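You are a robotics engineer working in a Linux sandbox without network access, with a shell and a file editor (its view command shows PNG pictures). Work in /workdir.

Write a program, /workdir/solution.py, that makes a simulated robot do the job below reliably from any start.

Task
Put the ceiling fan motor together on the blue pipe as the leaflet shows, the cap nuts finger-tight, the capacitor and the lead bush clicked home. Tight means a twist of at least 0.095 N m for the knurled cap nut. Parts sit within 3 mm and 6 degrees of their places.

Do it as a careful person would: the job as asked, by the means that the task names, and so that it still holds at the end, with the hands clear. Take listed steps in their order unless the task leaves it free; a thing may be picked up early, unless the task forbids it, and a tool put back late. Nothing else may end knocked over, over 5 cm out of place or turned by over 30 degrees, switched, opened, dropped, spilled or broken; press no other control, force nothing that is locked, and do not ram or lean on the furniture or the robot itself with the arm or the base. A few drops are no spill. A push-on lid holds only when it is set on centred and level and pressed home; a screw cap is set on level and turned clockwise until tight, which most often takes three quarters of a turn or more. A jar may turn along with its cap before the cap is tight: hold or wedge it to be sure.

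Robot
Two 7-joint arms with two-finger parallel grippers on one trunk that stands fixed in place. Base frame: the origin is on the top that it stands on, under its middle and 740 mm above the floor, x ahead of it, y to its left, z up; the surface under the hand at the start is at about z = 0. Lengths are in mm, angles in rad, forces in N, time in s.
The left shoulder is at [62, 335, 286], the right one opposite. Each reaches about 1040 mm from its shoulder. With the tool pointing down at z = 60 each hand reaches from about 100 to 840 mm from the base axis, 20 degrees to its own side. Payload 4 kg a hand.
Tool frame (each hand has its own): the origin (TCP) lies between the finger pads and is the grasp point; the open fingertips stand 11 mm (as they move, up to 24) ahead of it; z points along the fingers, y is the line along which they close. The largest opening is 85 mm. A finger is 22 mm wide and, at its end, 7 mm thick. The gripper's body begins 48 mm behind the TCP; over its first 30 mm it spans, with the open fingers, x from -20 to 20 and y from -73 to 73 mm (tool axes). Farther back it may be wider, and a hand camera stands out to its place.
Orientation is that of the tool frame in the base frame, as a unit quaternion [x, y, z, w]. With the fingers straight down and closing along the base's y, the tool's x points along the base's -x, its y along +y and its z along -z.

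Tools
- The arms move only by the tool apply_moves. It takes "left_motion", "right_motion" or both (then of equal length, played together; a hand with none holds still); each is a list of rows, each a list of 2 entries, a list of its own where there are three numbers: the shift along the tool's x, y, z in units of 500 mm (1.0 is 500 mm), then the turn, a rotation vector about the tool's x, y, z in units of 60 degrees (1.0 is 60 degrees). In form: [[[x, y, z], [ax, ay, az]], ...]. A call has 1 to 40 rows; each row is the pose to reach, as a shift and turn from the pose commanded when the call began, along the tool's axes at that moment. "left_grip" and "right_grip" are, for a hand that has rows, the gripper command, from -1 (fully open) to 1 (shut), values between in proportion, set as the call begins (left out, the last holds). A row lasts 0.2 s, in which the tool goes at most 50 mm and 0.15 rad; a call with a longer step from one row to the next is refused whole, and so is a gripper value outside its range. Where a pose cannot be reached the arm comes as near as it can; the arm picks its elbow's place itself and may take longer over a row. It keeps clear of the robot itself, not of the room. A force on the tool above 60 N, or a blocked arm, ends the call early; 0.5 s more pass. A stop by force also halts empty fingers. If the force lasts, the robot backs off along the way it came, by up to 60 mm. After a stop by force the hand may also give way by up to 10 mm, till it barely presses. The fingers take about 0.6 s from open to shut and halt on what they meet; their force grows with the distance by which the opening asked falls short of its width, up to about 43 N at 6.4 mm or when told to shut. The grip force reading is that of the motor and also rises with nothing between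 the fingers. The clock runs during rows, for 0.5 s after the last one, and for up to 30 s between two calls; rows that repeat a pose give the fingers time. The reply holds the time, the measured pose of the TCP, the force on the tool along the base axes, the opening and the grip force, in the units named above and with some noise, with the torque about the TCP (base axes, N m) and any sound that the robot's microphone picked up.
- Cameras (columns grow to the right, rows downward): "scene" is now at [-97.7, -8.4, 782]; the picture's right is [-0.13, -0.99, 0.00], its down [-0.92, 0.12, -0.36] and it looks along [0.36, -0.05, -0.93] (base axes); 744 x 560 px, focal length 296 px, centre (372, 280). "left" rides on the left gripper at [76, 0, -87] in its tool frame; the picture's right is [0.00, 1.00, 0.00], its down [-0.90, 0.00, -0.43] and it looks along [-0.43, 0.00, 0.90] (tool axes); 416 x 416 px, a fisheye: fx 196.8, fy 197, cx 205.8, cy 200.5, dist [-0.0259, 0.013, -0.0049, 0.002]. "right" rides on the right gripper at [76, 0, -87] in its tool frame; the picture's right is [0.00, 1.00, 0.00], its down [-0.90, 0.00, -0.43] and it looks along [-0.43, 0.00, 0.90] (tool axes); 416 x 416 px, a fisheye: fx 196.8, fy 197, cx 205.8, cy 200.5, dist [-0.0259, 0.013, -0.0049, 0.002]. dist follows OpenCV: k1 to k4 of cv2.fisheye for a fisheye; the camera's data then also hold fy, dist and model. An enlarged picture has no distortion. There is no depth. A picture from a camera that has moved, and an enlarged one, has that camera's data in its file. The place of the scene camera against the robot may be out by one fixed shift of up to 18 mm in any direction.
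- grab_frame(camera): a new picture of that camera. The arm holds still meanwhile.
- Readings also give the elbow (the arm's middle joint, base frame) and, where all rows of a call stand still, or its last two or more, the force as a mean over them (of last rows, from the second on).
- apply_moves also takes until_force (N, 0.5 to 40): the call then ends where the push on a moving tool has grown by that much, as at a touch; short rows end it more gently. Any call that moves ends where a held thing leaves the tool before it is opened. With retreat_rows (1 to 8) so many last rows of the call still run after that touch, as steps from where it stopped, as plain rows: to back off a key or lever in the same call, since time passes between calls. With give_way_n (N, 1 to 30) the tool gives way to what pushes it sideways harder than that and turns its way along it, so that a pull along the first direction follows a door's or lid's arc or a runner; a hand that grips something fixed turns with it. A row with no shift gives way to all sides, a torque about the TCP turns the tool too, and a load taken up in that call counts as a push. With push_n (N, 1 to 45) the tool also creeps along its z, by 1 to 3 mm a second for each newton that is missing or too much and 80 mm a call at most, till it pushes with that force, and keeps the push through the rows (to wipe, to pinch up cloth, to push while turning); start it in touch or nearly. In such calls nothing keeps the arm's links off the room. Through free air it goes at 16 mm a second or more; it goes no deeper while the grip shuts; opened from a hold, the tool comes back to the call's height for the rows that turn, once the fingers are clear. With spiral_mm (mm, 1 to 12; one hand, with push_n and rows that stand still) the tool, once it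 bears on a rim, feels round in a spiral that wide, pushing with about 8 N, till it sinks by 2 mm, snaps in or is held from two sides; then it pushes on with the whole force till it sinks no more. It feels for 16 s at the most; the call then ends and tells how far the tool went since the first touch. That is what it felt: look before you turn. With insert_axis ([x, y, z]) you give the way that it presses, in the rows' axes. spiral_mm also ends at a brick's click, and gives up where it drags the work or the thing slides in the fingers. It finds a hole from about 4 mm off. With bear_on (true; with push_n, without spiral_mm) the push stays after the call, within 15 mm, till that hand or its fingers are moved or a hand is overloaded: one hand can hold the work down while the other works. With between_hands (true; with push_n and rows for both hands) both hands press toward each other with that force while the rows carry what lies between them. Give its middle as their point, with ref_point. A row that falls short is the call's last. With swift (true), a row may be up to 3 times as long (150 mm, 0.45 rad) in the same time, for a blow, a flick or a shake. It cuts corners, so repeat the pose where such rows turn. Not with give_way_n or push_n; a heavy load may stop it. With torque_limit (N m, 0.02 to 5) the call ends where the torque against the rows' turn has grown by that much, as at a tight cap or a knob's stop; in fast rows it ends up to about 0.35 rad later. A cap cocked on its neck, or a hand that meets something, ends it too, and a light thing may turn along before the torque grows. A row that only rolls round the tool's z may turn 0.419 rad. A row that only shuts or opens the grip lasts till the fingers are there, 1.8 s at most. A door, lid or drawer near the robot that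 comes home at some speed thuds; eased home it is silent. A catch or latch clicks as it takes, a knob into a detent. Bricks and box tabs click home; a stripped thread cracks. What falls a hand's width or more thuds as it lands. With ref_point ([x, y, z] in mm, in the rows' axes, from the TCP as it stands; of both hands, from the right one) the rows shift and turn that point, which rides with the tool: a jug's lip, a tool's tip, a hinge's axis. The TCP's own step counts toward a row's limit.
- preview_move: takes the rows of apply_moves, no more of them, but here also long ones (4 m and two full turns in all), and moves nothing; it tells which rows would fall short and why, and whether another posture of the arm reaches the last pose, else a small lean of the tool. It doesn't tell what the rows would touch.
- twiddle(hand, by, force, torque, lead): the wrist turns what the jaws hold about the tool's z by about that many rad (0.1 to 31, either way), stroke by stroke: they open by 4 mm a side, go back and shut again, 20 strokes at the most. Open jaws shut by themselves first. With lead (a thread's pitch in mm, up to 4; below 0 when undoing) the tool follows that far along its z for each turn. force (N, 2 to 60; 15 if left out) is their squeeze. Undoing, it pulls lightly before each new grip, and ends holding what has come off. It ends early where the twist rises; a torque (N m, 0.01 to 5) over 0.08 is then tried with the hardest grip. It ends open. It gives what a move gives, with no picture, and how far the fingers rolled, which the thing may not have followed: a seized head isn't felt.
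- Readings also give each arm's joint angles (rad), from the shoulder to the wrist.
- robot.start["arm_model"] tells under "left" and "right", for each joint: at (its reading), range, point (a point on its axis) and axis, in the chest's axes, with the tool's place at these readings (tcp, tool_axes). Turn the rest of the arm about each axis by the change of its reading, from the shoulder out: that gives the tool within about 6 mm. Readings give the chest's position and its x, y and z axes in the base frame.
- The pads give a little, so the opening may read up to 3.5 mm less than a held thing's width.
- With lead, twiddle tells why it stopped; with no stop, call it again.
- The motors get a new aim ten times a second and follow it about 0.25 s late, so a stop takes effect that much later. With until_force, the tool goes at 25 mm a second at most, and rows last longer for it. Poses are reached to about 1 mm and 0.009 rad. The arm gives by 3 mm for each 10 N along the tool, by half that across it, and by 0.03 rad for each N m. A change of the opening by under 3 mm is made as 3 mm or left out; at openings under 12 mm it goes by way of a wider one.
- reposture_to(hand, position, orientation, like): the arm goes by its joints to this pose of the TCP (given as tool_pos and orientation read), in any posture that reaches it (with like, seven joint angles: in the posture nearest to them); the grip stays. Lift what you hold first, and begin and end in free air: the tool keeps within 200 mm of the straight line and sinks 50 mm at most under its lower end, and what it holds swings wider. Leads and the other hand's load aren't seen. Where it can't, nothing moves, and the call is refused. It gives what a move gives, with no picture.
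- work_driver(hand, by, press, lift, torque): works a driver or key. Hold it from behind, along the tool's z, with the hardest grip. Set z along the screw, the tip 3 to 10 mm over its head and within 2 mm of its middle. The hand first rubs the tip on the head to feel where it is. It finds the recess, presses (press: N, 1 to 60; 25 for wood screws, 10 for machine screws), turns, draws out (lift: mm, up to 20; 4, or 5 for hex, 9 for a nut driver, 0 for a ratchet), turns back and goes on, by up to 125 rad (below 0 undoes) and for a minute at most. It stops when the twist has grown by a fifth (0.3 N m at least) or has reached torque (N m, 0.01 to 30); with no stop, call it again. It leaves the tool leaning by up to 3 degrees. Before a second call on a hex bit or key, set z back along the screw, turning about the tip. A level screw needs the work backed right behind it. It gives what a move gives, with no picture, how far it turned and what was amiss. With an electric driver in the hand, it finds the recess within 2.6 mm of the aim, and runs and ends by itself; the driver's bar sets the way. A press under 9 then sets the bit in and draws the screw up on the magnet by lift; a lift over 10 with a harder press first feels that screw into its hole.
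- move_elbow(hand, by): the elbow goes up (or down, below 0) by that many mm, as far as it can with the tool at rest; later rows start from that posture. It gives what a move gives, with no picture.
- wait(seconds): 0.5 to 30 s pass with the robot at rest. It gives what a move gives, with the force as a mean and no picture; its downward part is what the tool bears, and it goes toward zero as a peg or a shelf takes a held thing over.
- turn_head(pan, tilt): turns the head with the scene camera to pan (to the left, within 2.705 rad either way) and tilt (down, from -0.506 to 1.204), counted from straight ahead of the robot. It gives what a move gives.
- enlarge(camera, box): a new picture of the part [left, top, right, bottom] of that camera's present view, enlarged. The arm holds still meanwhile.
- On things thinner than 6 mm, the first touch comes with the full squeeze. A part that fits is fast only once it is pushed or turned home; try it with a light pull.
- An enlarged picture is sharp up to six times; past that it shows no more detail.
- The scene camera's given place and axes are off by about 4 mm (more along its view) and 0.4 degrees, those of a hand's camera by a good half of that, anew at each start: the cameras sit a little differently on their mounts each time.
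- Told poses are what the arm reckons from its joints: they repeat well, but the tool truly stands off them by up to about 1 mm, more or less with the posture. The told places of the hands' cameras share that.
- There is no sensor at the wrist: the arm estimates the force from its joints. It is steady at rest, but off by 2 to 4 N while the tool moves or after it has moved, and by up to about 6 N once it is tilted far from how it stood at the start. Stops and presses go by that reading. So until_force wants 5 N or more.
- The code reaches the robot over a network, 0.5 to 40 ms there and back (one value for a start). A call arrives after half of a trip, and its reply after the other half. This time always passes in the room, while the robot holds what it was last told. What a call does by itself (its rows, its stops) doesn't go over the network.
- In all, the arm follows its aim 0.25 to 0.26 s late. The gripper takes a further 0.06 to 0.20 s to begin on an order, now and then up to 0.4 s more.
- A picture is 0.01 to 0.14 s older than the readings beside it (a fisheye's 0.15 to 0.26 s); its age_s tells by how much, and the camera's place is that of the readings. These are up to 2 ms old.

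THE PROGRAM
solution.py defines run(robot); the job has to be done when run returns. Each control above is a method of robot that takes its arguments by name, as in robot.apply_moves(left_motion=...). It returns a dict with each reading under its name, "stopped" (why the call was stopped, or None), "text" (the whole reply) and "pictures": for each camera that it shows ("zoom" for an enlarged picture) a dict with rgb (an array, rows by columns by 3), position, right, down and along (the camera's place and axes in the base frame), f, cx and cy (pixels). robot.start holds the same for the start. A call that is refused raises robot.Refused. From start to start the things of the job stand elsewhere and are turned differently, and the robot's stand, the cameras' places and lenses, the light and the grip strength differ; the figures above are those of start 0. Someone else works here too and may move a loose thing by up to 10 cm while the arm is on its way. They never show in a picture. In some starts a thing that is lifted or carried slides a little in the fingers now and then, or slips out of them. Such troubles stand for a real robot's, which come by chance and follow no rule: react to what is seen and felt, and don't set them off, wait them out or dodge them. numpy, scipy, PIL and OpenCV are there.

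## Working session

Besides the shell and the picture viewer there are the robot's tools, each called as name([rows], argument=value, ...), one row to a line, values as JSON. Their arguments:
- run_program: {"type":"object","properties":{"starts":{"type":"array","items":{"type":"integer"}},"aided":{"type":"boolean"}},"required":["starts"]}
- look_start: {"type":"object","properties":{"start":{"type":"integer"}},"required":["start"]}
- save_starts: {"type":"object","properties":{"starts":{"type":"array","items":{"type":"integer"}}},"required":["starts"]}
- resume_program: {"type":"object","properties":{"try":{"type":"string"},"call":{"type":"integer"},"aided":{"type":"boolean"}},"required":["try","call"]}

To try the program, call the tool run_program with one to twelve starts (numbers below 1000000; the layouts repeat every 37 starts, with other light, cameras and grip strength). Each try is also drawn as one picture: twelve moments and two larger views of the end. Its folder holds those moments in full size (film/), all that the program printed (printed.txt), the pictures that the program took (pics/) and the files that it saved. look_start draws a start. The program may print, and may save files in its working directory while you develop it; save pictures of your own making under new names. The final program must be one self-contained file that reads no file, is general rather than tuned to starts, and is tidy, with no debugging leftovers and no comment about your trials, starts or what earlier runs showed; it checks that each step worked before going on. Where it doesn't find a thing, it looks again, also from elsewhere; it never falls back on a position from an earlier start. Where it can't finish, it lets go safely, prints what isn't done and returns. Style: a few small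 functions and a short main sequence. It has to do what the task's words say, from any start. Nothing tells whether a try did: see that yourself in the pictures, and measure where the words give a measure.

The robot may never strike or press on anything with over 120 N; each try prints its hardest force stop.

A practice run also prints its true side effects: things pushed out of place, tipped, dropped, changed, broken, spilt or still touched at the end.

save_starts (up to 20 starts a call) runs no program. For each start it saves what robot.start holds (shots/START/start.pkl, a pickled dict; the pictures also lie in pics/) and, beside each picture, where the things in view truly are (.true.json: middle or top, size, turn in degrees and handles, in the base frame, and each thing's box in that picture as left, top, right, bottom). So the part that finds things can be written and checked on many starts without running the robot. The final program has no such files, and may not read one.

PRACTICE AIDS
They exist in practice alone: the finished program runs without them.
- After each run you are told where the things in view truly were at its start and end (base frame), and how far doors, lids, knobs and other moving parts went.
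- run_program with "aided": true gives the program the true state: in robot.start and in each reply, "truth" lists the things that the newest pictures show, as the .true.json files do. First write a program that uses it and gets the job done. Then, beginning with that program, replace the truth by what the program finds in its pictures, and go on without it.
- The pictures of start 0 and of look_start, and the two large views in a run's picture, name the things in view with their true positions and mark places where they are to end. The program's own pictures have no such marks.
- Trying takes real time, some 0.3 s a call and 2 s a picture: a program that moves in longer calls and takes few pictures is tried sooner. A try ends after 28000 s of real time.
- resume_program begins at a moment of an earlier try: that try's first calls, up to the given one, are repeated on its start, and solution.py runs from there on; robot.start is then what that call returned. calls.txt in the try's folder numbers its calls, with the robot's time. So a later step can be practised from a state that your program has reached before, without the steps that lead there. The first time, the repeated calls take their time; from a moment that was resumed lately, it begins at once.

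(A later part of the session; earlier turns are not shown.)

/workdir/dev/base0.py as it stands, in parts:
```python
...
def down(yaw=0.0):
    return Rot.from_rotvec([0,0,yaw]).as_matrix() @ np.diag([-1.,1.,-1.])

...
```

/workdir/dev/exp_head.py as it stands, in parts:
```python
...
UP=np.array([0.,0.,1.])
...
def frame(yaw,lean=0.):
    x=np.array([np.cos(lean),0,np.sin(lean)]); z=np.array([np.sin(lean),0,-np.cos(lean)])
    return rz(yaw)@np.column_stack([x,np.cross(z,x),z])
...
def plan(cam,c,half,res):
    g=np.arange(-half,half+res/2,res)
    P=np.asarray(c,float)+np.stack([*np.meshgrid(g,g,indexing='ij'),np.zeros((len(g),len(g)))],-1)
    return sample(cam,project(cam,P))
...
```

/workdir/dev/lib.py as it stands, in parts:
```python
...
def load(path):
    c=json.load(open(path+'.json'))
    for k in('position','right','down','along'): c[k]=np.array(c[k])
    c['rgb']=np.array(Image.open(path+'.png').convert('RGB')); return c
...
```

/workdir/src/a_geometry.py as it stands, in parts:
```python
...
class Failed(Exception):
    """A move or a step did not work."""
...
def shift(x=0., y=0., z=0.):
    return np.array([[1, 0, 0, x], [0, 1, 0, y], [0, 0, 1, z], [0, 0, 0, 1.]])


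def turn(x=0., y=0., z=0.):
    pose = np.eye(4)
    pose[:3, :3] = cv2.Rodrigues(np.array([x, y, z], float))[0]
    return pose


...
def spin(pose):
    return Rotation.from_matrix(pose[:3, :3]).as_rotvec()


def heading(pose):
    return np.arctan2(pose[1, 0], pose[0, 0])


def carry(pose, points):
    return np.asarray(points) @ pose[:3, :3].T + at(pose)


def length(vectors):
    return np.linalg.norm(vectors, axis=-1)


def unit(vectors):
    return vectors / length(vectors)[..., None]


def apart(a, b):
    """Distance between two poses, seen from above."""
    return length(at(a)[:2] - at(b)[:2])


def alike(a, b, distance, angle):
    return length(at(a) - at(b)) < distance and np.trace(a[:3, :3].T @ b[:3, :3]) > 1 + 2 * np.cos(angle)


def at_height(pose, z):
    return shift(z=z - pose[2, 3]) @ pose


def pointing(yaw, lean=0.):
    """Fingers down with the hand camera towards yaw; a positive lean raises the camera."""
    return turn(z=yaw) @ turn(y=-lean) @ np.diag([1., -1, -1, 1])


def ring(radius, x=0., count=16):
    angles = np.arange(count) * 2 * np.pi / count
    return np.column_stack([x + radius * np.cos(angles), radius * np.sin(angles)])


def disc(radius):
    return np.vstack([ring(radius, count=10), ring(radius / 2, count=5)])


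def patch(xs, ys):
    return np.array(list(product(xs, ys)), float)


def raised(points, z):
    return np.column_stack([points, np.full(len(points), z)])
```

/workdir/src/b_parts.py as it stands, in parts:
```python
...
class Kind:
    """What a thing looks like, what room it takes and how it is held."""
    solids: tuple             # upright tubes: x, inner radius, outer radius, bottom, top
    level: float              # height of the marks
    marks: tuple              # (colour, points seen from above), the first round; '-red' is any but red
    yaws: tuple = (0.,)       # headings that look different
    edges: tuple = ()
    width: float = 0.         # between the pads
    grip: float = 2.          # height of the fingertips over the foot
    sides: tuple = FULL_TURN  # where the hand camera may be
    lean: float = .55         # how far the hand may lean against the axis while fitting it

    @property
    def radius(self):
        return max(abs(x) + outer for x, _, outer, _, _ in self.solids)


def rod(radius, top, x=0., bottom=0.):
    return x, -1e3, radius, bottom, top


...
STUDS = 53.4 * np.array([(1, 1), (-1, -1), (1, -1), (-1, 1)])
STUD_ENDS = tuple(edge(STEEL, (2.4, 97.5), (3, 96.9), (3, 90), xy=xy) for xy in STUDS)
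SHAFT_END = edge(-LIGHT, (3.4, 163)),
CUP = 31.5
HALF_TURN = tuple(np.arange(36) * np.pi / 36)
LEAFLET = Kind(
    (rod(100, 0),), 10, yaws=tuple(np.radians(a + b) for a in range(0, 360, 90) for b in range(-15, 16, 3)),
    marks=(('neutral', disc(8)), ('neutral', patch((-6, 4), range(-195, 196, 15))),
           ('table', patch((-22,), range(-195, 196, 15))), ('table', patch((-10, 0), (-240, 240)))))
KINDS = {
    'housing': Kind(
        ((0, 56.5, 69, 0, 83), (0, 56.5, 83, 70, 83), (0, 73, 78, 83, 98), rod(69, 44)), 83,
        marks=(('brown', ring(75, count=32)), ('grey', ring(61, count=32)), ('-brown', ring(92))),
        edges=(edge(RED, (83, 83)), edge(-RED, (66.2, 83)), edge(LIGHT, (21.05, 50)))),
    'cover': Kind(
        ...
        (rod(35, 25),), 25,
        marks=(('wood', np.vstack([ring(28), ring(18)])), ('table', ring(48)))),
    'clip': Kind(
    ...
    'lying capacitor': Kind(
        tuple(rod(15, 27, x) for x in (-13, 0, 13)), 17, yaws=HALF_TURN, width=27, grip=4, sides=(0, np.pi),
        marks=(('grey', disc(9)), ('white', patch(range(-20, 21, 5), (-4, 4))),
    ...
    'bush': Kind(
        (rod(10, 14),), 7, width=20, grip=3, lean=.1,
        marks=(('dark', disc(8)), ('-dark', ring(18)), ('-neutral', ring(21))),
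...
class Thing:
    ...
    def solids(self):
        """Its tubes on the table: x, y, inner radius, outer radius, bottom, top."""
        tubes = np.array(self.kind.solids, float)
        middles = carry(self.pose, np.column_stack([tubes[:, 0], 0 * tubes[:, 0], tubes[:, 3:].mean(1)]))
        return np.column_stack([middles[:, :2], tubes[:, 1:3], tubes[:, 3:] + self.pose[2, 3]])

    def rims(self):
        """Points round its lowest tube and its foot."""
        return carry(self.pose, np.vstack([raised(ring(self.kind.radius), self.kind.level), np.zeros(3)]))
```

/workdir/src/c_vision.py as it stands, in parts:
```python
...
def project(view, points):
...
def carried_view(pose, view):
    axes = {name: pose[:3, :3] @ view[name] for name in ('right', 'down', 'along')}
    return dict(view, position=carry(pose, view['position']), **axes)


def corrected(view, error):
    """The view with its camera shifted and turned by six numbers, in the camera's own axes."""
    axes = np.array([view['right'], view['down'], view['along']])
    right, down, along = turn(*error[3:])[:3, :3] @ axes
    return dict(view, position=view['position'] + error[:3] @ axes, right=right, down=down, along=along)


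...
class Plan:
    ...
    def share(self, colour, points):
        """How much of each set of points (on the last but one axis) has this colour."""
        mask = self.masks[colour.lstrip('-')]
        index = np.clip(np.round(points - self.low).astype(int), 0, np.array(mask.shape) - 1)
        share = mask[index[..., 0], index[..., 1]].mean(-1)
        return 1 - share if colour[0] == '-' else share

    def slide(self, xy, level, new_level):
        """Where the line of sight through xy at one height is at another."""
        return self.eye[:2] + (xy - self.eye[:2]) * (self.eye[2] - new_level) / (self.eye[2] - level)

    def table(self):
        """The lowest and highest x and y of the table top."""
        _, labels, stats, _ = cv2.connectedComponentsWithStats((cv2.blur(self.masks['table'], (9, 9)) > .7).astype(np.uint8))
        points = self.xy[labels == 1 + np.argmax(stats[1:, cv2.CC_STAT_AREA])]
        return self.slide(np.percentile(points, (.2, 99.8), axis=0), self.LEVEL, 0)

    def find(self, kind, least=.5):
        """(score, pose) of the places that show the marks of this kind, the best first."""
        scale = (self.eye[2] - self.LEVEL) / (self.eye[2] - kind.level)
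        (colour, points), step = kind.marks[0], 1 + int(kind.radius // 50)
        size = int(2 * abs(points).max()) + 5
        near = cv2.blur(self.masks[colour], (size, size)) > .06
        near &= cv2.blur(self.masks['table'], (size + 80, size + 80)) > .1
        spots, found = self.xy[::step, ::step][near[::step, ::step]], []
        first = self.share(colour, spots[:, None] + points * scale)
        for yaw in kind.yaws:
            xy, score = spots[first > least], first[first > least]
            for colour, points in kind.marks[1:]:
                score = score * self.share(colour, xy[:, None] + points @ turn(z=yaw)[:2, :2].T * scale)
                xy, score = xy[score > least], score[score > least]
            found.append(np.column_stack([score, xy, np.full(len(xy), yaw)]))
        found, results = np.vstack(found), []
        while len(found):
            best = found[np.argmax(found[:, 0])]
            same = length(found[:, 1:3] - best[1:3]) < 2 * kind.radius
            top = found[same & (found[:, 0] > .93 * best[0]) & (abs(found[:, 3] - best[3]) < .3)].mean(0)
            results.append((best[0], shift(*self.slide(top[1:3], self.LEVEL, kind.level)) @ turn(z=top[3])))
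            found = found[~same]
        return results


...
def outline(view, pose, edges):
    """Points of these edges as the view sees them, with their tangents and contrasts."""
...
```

```bash
cd /workdir; python3 - <<'E'
import re
p='src/b_parts.py'; s=open(p).read()
s=s.replace("marks=(('wood', np.vstack([ring(28), ring(18)])), ('table', ring(48)))),","marks=(('wood', ring(29)), ('wood', ring(25)), ('wood', ring(18)), ('table', ring(48)))),")
s=s.replace("    yaws: tuple = (0.,)       # headings that look different\n","    yaws: tuple = (0.,)       # headings that look different\n    least: float = .5         # how well the marks must agree\n")
s=s.replace("(rod(10, 14),), 7, width=20, grip=3, lean=.1,","(rod(10, 14),), 7, least=.8, width=20, grip=3, lean=.1,")
s=s.replace("tuple(rod(15, 27, x) for x in (-13, 0, 13)), 17, yaws=HALF_TURN, width=27,","tuple(rod(15, 27, x) for x in (-13, 0, 13)), 17, yaws=HALF_TURN, least=.42, width=27,")
s=s.replace('"""Points round its lowest tube and its foot."""','"""Points round it and under it."""')
open(p,'w').write(s)
p='src/c_vision.py'; s=open(p).read()
s=s.replace("def find(self, kind, least=.5):","def find(self, kind):").replace("first[first > least]","first[first > kind.least]").replace("spots[first > least]","spots[first > kind.least]").replace("xy[score > least], score[score > least]","xy[score > kind.least], score[score > kind.least]")
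open(p,'w').write(s)
E
cat > src/d_arm.py <<'E'
# ---------------------------------------------------------------- an arm

UPPER_ARM, FOREARM, HAND = 420.8, 314.4, 309.5
LIMITS = np.array([3, 2.15, 3, 2.5, 3, 2, 3])
OPEN = 85.


def fingertip(gap):
    """How far the fingertips stand ahead of the TCP."""
    return np.sqrt(56 ** 2 - (gap / 2 - 6.2) ** 2) - 31.8


def hand_balls(poses, gap):
    """Balls (x, y, z, radius) that fill the hand and its camera at each of these poses."""
    half, tip = gap / 2, fingertip(gap)
    side = [(x, half + 3.5, tip - z, 4) for x in (-7, 7) for z in (4, 12)]
    side += [(0, half + 7, tip - 22, 13), (0, half + 8, tip - 38, 13), (0, half + 24, tip - 53, 14),
             (0, 56 + .12 * gap, -76, 14), (0, 25, -68, 20), (58, 30, -152, 27)]
    middle = [(0, 0, -68, 20), (0, 0, -115, 40), (-35, 0, -102, 22), (45, 0, -110, 25), (81, 0, -99, 22),
              (58, 0, -152, 27), (0, 0, -170, 46), (0, 0, -240, 46), (0, 0, -HAND, 50)]
    balls = np.vstack([side, np.array(side) * (1, -1, 1, 1), middle])
    return np.vstack([np.column_stack([carry(pose, balls[:, :3]), balls[:, 3]]) for pose in poses])


class Arm:
    def __init__(self, robot, side):
        self.robot, self.side, self.left = robot, side, 1 if side == 'left' else -1
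        self.shoulder = np.array([60., 330. * self.left, 286.])
        self.call('wait', seconds=.5)
        self.lens = carried_view(inv(self.pose), robot.grab_frame(camera=side)['pictures'][side])
        self.lens_error = np.zeros(6)
        self.load = None    # the thing in the fingers, with its pose in the tool frame
        self.parked = False

    def call(self, control, **arguments):
        """Returns why the control was stopped, if it was."""
        try:
            self.reply = getattr(self.robot, control)(**arguments)
        except self.robot.Refused as refusal:
            raise Failed(f'{control} was refused: {refusal}')
        self.gap = self.reply[f'{self.side}_finger_gap']
        self.pose = shift(*self.reply[f'{self.side}_tool_pos'])
        self.pose[:3, :3] = Rotation.from_quat(self.reply[f'{self.side}_orientation']).as_matrix()
        return self.reply['stopped']

    def joints_for(self, pose):
        """Joint angles that reach the pose with the elbow up, or None."""
        wrist = at(pose) - HAND * pose[:3, 2] - self.shoulder
        reach, swing = length(wrist), np.arctan2(wrist[1], wrist[0])
        if not 250 < reach < 730:
            return None
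        shoulder = np.arccos(wrist[2] / reach) - np.arccos((UPPER_ARM ** 2 + reach ** 2 - FOREARM ** 2) / (2 * UPPER_ARM * reach))
        elbow = np.arccos((reach ** 2 - UPPER_ARM ** 2 - FOREARM ** 2) / (2 * UPPER_ARM * FOREARM))
        hand = (turn(z=swing) @ turn(y=shoulder + elbow)).T @ pose @ turn(z=np.pi)
        way = 1 if hand[0, 2] >= 0 else -1
        return np.array([swing, shoulder, 0, elbow, np.arctan2(way * hand[1, 2], way * hand[0, 2]),
                         way * np.arccos(np.clip(hand[2, 2], -1, 1)), np.arctan2(way * hand[2, 1], -way * hand[2, 0])])

    def pose_for(self, joints):
        swing, shoulder, _, elbow, twist, bend, roll = joints
        wrist = shift(*self.shoulder) @ turn(z=swing) @ turn(y=shoulder) @ shift(z=UPPER_ARM) @ turn(y=elbow) @ shift(z=FOREARM)
        return wrist @ turn(z=twist) @ turn(y=bend) @ turn(z=roll - np.pi) @ shift(z=HAND)

    def jump(self, pose):
        """Goes to the pose by the joints."""
        signs = (-1, 1, 1, 1, 1, 1, 1) if self.left > 0 else (1, 1, -1, 1, -1, 1, -1)
        self.parked = False
        stopped = self.call('reposture_to', hand=self.side, position=at(pose).tolist(),
                            orientation=Rotation.from_matrix(pose[:3, :3]).as_quat().tolist(),
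                            like=(self.joints_for(pose) * signs).tolist())
        if stopped:
            raise Failed(stopped)

    def rows(self, poses):
        changes = [inv(self.pose) @ pose for pose in poses]
        return {f'{self.side}_motion': [[(at(c) / 500).tolist(), (spin(c) * 3 / np.pi).tolist()] for c in changes]}

    def line(self, goal, step):
        change = inv(self.pose) @ goal
        count = min(int(max(length(at(change)) / step, length(spin(change)) / .14)) + 1, 39)
        return [self.pose @ shift(*at(change) * t) @ turn(*spin(change) * t) for t in np.arange(1, count + 1) / count]

    def move(self, goal, step=40.):
        """Goes to the pose in a straight line through free air."""
        stopped = self.call('apply_moves', **self.rows(self.line(goal, step) + [goal]))
        if stopped or not alike(self.pose, goal, 6, .06):
            raise Failed(stopped or 'the arm fell short')

    def feel(self, goal, force=7., step=2.):
        """Goes slowly towards the pose until it meets this force."""
        self.call('apply_moves', until_force=force, **self.rows(self.line(goal, step)))

    def spiral(self):
        """Feels round for the way down."""
        self.call('apply_moves', push_n=10, spiral_mm=4, insert_axis=(-self.pose[2, :3]).tolist(), **self.rows([self.pose]))

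    def can_follow(self, poses):
        return 'fall short' not in self.robot.preview_move(**self.rows(poses))['text']

    def grip(self, gap):
        if abs(gap - self.gap) > 3:
            self.call('apply_moves', **{f'{self.side}_grip': 1 - 2 * gap / OPEN}, **self.rows([self.pose]))

    def holds(self, kind):
        return kind.width - 4.5 < self.gap < kind.width + 2.5

    def camera(self, pose):
        return carried_view(pose, self.lens)

    def look(self, points):
        """An enlarged picture of these points from the hand's camera."""
        pixels = project(self.camera(self.pose), points)
        middle = np.clip((pixels.max(0) + pixels.min(0)) / 2, 35, 381)
        half = max(35, np.ptp(pixels, axis=0).max() / 2 + 12)
        box = np.clip([*(middle - half), *(middle + half)], 0, 416)
        return corrected(self.robot.enlarge(camera=self.side, box=box.tolist())['pictures']['zoom'], self.lens_error)

    def look_at(self, pose, edges):
        return self.look(outline(self.camera(self.pose), pose, edges)[0])


E
cat > src/e_bench.py <<'E'
# ---------------------------------------------------------------- what is known of the table

ROBOT = np.array([(0, 0, -1e3, 52, 0, 75), (38, 0, -1e3, 36, 100, 135), (-10, 0, -1e3, 35, 0, 200),
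                  (-45, 0, -1e3, 40, 200, 400), (60, 330, -1e3, 55, 0, 340), (60, -330, -1e3, 55, 0, 340)])


class Bench:
    def __init__(self, plan):
        housings, leaflets = plan.find(KINDS['housing']), plan.find(LEAFLET)
        if not housings or not leaflets:
            raise Failed('the housing or the leaflet is not to be seen')
        self.leaflet = leaflets[0][1]
        right = np.round(heading(self.leaflet) / (np.pi / 2) - 1) * np.pi / 2
        self.housing = Thing('housing', housings[0][1] @ turn(z=right))
        self.walls = plan.table()
        self.fixed, self.loose = [self.housing], []
        self.unseen = self.bare = np.zeros((0, 2))

    def room(self, balls, loose):
        """The distance from each ball to each obstacle: tubes, the leaflet on its easel, and the walls."""
        x, y, inner, outer, bottom, top = np.vstack([ROBOT] + [thing.solids() for thing in self.fixed + loose]).T
        radial = np.hypot(balls[:, :1] - x, balls[:, 1:2] - y)
        side, level = np.maximum(inner - radial, radial - outer), np.maximum(bottom - balls[:, 2:3], balls[:, 2:3] - top)
        tubes = np.where((side > 0) & (level > 0), np.hypot(side, level), np.maximum(side, level))
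        x, y, z = carry(inv(self.leaflet), balls[:, :3]).T
        leaflet = np.max([.5 * z - .866 * (x + 16), abs(y) - 222, z - 268, x - 190], 0)
        walls = np.minimum(balls[:, :2] - self.walls[0] + (100, 0), self.walls[1] - balls[:, :2]).min(1)
        return np.column_stack([tubes, leaflet, np.where(balls[:, 2] > 30, walls, 99)]) - balls[:, 3:]

    def others(self, thing):
        return [other for other in self.loose if other is not thing]

    def hidden(self, eye, point, loose):
        line = point + (eye - point) * np.linspace(.1, 1, 120)[:, None] ** 2
        return self.room(raised(line, 0), loose)[:, :-1].min() < 0

    def update(self, plan):
        """Takes in the things that the plan shows, and forgets those whose places it shows bare."""
        found = []
        for name, kind in list(KINDS.items())[1:]:
            for score, pose in plan.find(kind):
                if not self.hidden(plan.eye, at(pose) + kind.level * UP, found):
                    found.append(Thing(name, pose, score))
        for old in self.loose:
            place = plan.slide(at(old.pose)[:2], old.kind.level, plan.LEVEL) + disc(old.kind.radius)
            renewed = any(new.name == old.name and apart(new.pose, old.pose) < old.kind.radius + 15 for new in found)
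            if not renewed and plan.share('table', place) < .9:
                found.append(old)
        for washer in found:
            if washer.name == 'washer' and washer not in self.loose:
                settle_washer(washer, plan, [thing for thing in found if thing.name == 'rail'])
        self.loose = found
        self.unseen = self.unseen[plan.share('table', plan.slide(self.unseen, 0, plan.LEVEL)[:, None] + disc(12)) < .9]

    def start_over(self, plan):
        """Takes in a plan of the whole table."""
        self.walls, self.leaflet = plan.table(), (plan.find(LEAFLET) or [(0, self.leaflet)])[0][1]
        grid = patch(*(np.arange(low + 15, high - 10, 20) for low, high in self.walls.T))
        self.unseen, self.loose = grid, []
        self.update(plan)
        self.unseen = self.unseen[self.room(raised(raised(self.unseen, 2), 0), self.loose).min(1) > 5]
        self.bare = grid[plan.share('table', grid[:, None] + np.vstack([disc(30), ring(50)])) > .97]

    def likeliest_hiding_place(self):
        crowd = (length(self.unseen[:, None] - self.unseen) < 80).sum(1)
        return self.unseen[np.argmax(np.minimum(crowd, 15) - length(self.unseen - at(self.housing.pose)[:2]) / 30)]

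    def mark_seen(self, eye, middle):
        distances = length(self.unseen - middle)
        self.unseen = self.unseen[[d > 110 or d > 25 and self.hidden(eye, np.append(xy, 3), self.loose)
                                   for xy, d in zip(self.unseen, distances)]]

    def free_spots(self, radius):
        """Bare places with room for a thing this big, those near the housing first."""
        spots = self.bare[self.room(raised(raised(self.bare, 40), radius + 35), self.loose).min(1) > 0]
        spots = spots[self.room(raised(raised(spots, 2), radius + 45), self.loose).min(1) > 0]
        return spots[np.argsort(length(spots - at(self.housing.pose)[:2]))]


def settle_washer(washer, plan, rails):
    """A washer lies on the ridge of its rail, and is taken across that, or else it lies on the table."""
    xy = at(washer.pose)[:2]
    washer.pose = shift(*plan.slide(xy, washer.kind.level, 3))
    for rail in rails:
        if (abs(carry(inv(rail.pose), np.append(xy, 0))) < (110, 12, 1)).all():
            washer.pose = shift(*xy, 15) @ turn(z=heading(rail.pose))


E
cat > src/f_steps.py <<'E'
# ---------------------------------------------------------------- the steps of the leaflet

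@dataclass(eq=False)
class Step:
    """Heights are those of the part's foot; xy and the guide are in the housing's frame."""
    name: str
    home: float               # where it ends
    held: float               # where it comes to rest in the fingers
    entry: float              # where it can first meet something
    guide: tuple              # edges to aim it by, and their height
    xy: tuple = (0., 0.)
    yaws: tuple = FULL_TURN   # the headings it may have
    finish: str = ''

    def seat(self, housing, yaw):
        return housing @ shift(*self.xy, self.home) @ turn(z=yaw)


FLANGE, SHAFT = (KINDS['housing'].edges + STUD_ENDS, 0), (SHAFT_END, 0)
STEPS = (
    Step('black bearing', 44, 46.5, 98, FLANGE),
    Step('stator', 45, 45, 98, (KINDS['black bearing'].edges, 44)),
    Step('spacer', 82, 91, 163, SHAFT),
    Step('blue bearing', 91, 92.5, 163, SHAFT),
    Step('cover', 83, 83, 163, FLANGE, yaws=FULL_TURN[::6]),
    *(Step('washer', 86.6, 88.5, 98, ((end,), 0), xy) for xy, end in zip(STUDS, STUD_ENDS)),
    *(Step('nut', 90, 96, 98, ((end,), 0), xy, finish='screw') for xy, end in zip(STUDS, STUD_ENDS)),
    Step('clip', 111, 111, 163, SHAFT, yaws=(0.,)),
    Step('capacitor', 114, 118.8, 163, (KINDS['clip'].edges, 111), (CUP, 0), finish='click'),
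    Step('bush', 153, 153.8, 163, SHAFT, finish='click'))


# ---------------------------------------------------------------- choosing how to go about it

CLEAR = 190.    # fingertips and loads travel at this height
SPARE = 12.     # the fingers open this much wider than the part
LEANS = (0, .17, -.17, .35, -.35, .52, -.52, .75, -.75)


@dataclass
class Grasp:
    arm: Arm
    thing: Thing       # as it is known on the table
    part: Thing        # as it will be held: a lying capacitor may be taken as one that is to stand
    grip: np.ndarray   # the tool in the part's frame

    @property
    def pose(self):
        return self.part.pose @ self.grip


def grip_pose(kind, side, lean):
    """The tool in the frame of a part, with the lower corner of the fingertips close beside the part's axis."""
    inset = min(11 * np.cos(lean), 2.5 / max(np.tan(abs(lean)), 1e-6))
    tips = shift(np.sign(lean) * (11 * np.cos(lean) - inset), 0, kind.grip + 11 * abs(np.sin(lean)))
    return turn(z=side) @ tips @ pointing(0, lean) @ shift(z=-fingertip(kind.width))


def ways_to_hold(thing):
    """(cost, part, grip) of each way to take a thing."""
    lying = thing.name == 'lying capacitor'
    for side, lean in product(thing.kind.sides, LEANS):
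        grip = grip_pose(thing.kind, side, lean)
        if thing.name == 'washer' and thing.pose[2, 3] < 5:
            grip = shift(z=2) @ grip
        yield 15 * lying + 2 * (lean != 0) + 12 * lean ** 2, thing, grip
    for end, lean in product((0, np.pi) * lying, (1.13, .96, .8)):
        part = Thing('capacitor', thing.pose @ turn(z=end) @ shift(-24, 0, 13.5) @ turn(y=np.pi / 2))
        yield 5 * (1.13 - lean), part, shift(z=24) @ pointing(0, lean) @ shift(z=5.5 - fingertip(27))


def lifted(pose, load=None):
    """The pose raised until the fingertips and the load are at travelling height."""
    lowest = min(carry(pose, (0, 0, 24))[2], (pose @ load.pose)[2, 3] if load else np.inf)
    return shift(z=max(0, CLEAR - lowest)) @ pose


def way_to_pick(pose, load):
    """The grasp, the pose from which it is aimed, and the one above that."""
    hover = pose @ shift(z=-60)
    return [pose, hover, lifted(hover, load)]


def way_to_fit(seat, step, load):
    """The pose with the load at rest, one over it, one from which the guide is seen past the load, and one above."""
    rest, over = (at_height(seat, z) @ inv(load.pose) for z in (step.held, step.entry + 25))
    aside = shift(*unit(over[:2, 0]) * -(min(load.kind.radius, load.kind.solids[0][2]) + 15)) @ over
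    return [rest, over, aside, lifted(aside, load)]


def between(path, count=5):
    return [shift(*(at(b) - at(a)) * t) @ a for a, b in zip(path, path[1:]) for t in np.arange(count) / count] + path[-1:]


def load_balls(poses, load):
    return raised(np.vstack([Thing(load.name, pose @ load.pose).rims() for pose in poses]), 0)


def crowding(bench, balls, loose):
    """A cost for coming near things; infinite on touching one."""
    room = bench.room(balls, loose).min(0)
    return np.inf if room.min() < -1.5 else .15 * (np.maximum(12 - room, 0) ** 2).sum()


def path_cost(bench, arm, path, gap, loose):
    """What speaks against taking the hand through these poses, the last of them first; infinite if it cannot."""
    joints = [arm.joints_for(pose) for pose in path]
    if any(q is None or (abs(q) > LIMITS).any() for q in joints):
        return np.inf
    balls = hand_balls(between(path), gap)
    if (balls[:, 2] - 1.2 * balls[:, 3]).min() < -1.5:
        return np.inf
    now = None if arm.parked else arm.joints_for(arm.pose)
    strain = max(0, (np.abs(joints) - LIMITS + .3).max()) + max(0, .55 - min(q[3] for q in joints))
    return (crowding(bench, balls, loose) + 20 * strain + 10 * max(0, np.ptp(joints, axis=0).max() - .9)
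            + (3 if now is None else .3 * abs(joints[-1] - now).max()) + .2 * abs(joints[0][6]))


def cheapest(options, further_cost):
    """The best of the (cost, option) pairs once the further cost is added, or None."""
    best, least = None, np.inf
    for cost, option in sorted(options, key=lambda pair: pair[0]):
        if cost >= least:
            break
        cost += further_cost(option, least - cost)
        if cost < least:
            best, least = option, cost
    return best


E
cat > src/g_shop.py <<'E'
# ---------------------------------------------------------------- getting about and finding things

class Fitter:
    def __init__(self, robot):
        self.robot, self.arms = robot, [Arm(robot, 'left'), Arm(robot, 'right')]
        self.head_error, self.bench = np.zeros(3), None
        self.failures = []    # tool poses that did not work in this step

    def holder(self):
        return next((arm for arm in self.arms if arm.load), None)

    def doubt(self, pose):
        return 25 * sum(alike(pose, failed, 50, .6) for failed in self.failures)

    def route_room(self, arm, poses):
        """The least room that the hand and its load have when going by the joints through these poses."""
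        joints = [arm.joints_for(pose) for pose in poses]
        if any(q is None for q in joints):
            return -np.inf
        passed = [arm.pose_for(a + (b - a) * t) for a, b in zip(joints, joints[1:]) for t in np.linspace(0, 1, 25)]
        balls = np.vstack([hand_balls(passed, arm.gap)] + ([load_balls(passed, arm.load)] if arm.load else []))
        return min(self.bench.room(balls, self.bench.loose).min(), (balls[:, 2] - balls[:, 3]).min() - 40)

    def travel(self, arm, pose):
        """Takes a hand to a pose in free air, by a way round where the direct one is tight."""
        for other in self.arms:
            if other is not arm:
                self.park(other)
        if arm.parked:
            arm.jump(self.porch(arm))
        if alike(arm.pose, pose, 40, .2):
            return arm.move(pose)
        middle = shift(330, 120 * arm.left, 340) @ pointing(-.66 * arm.left)
        above = [shift(z=90) @ arm.pose, shift(z=90) @ pose]
        routes = [[], above[:1], above[1:], [middle], [self.porch(arm)], above, [above[0], middle, above[1]]]
        route = max(routes, key=lambda route: min(20, self.route_room(arm, [arm.pose, *route, pose])))
        for point in route + [pose]:
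            arm.jump(point)

    @staticmethod
    def porch(arm):
        return shift(330, 330 * arm.left, 340) @ pointing(0)

    def park(self, arm):
        """Takes a hand up, out of the way of the other one and of the head's view."""
        if not arm.parked:
            arm.parked = True
            if self.bench:
                arm.parked = False
                self.rise(arm)
            arm.jump(self.porch(arm))
            arm.jump(shift(550, 330 * arm.left, 620) @ pointing(0, 1.3))
            arm.parked = True
E
echo
```

```text
(no output)
```

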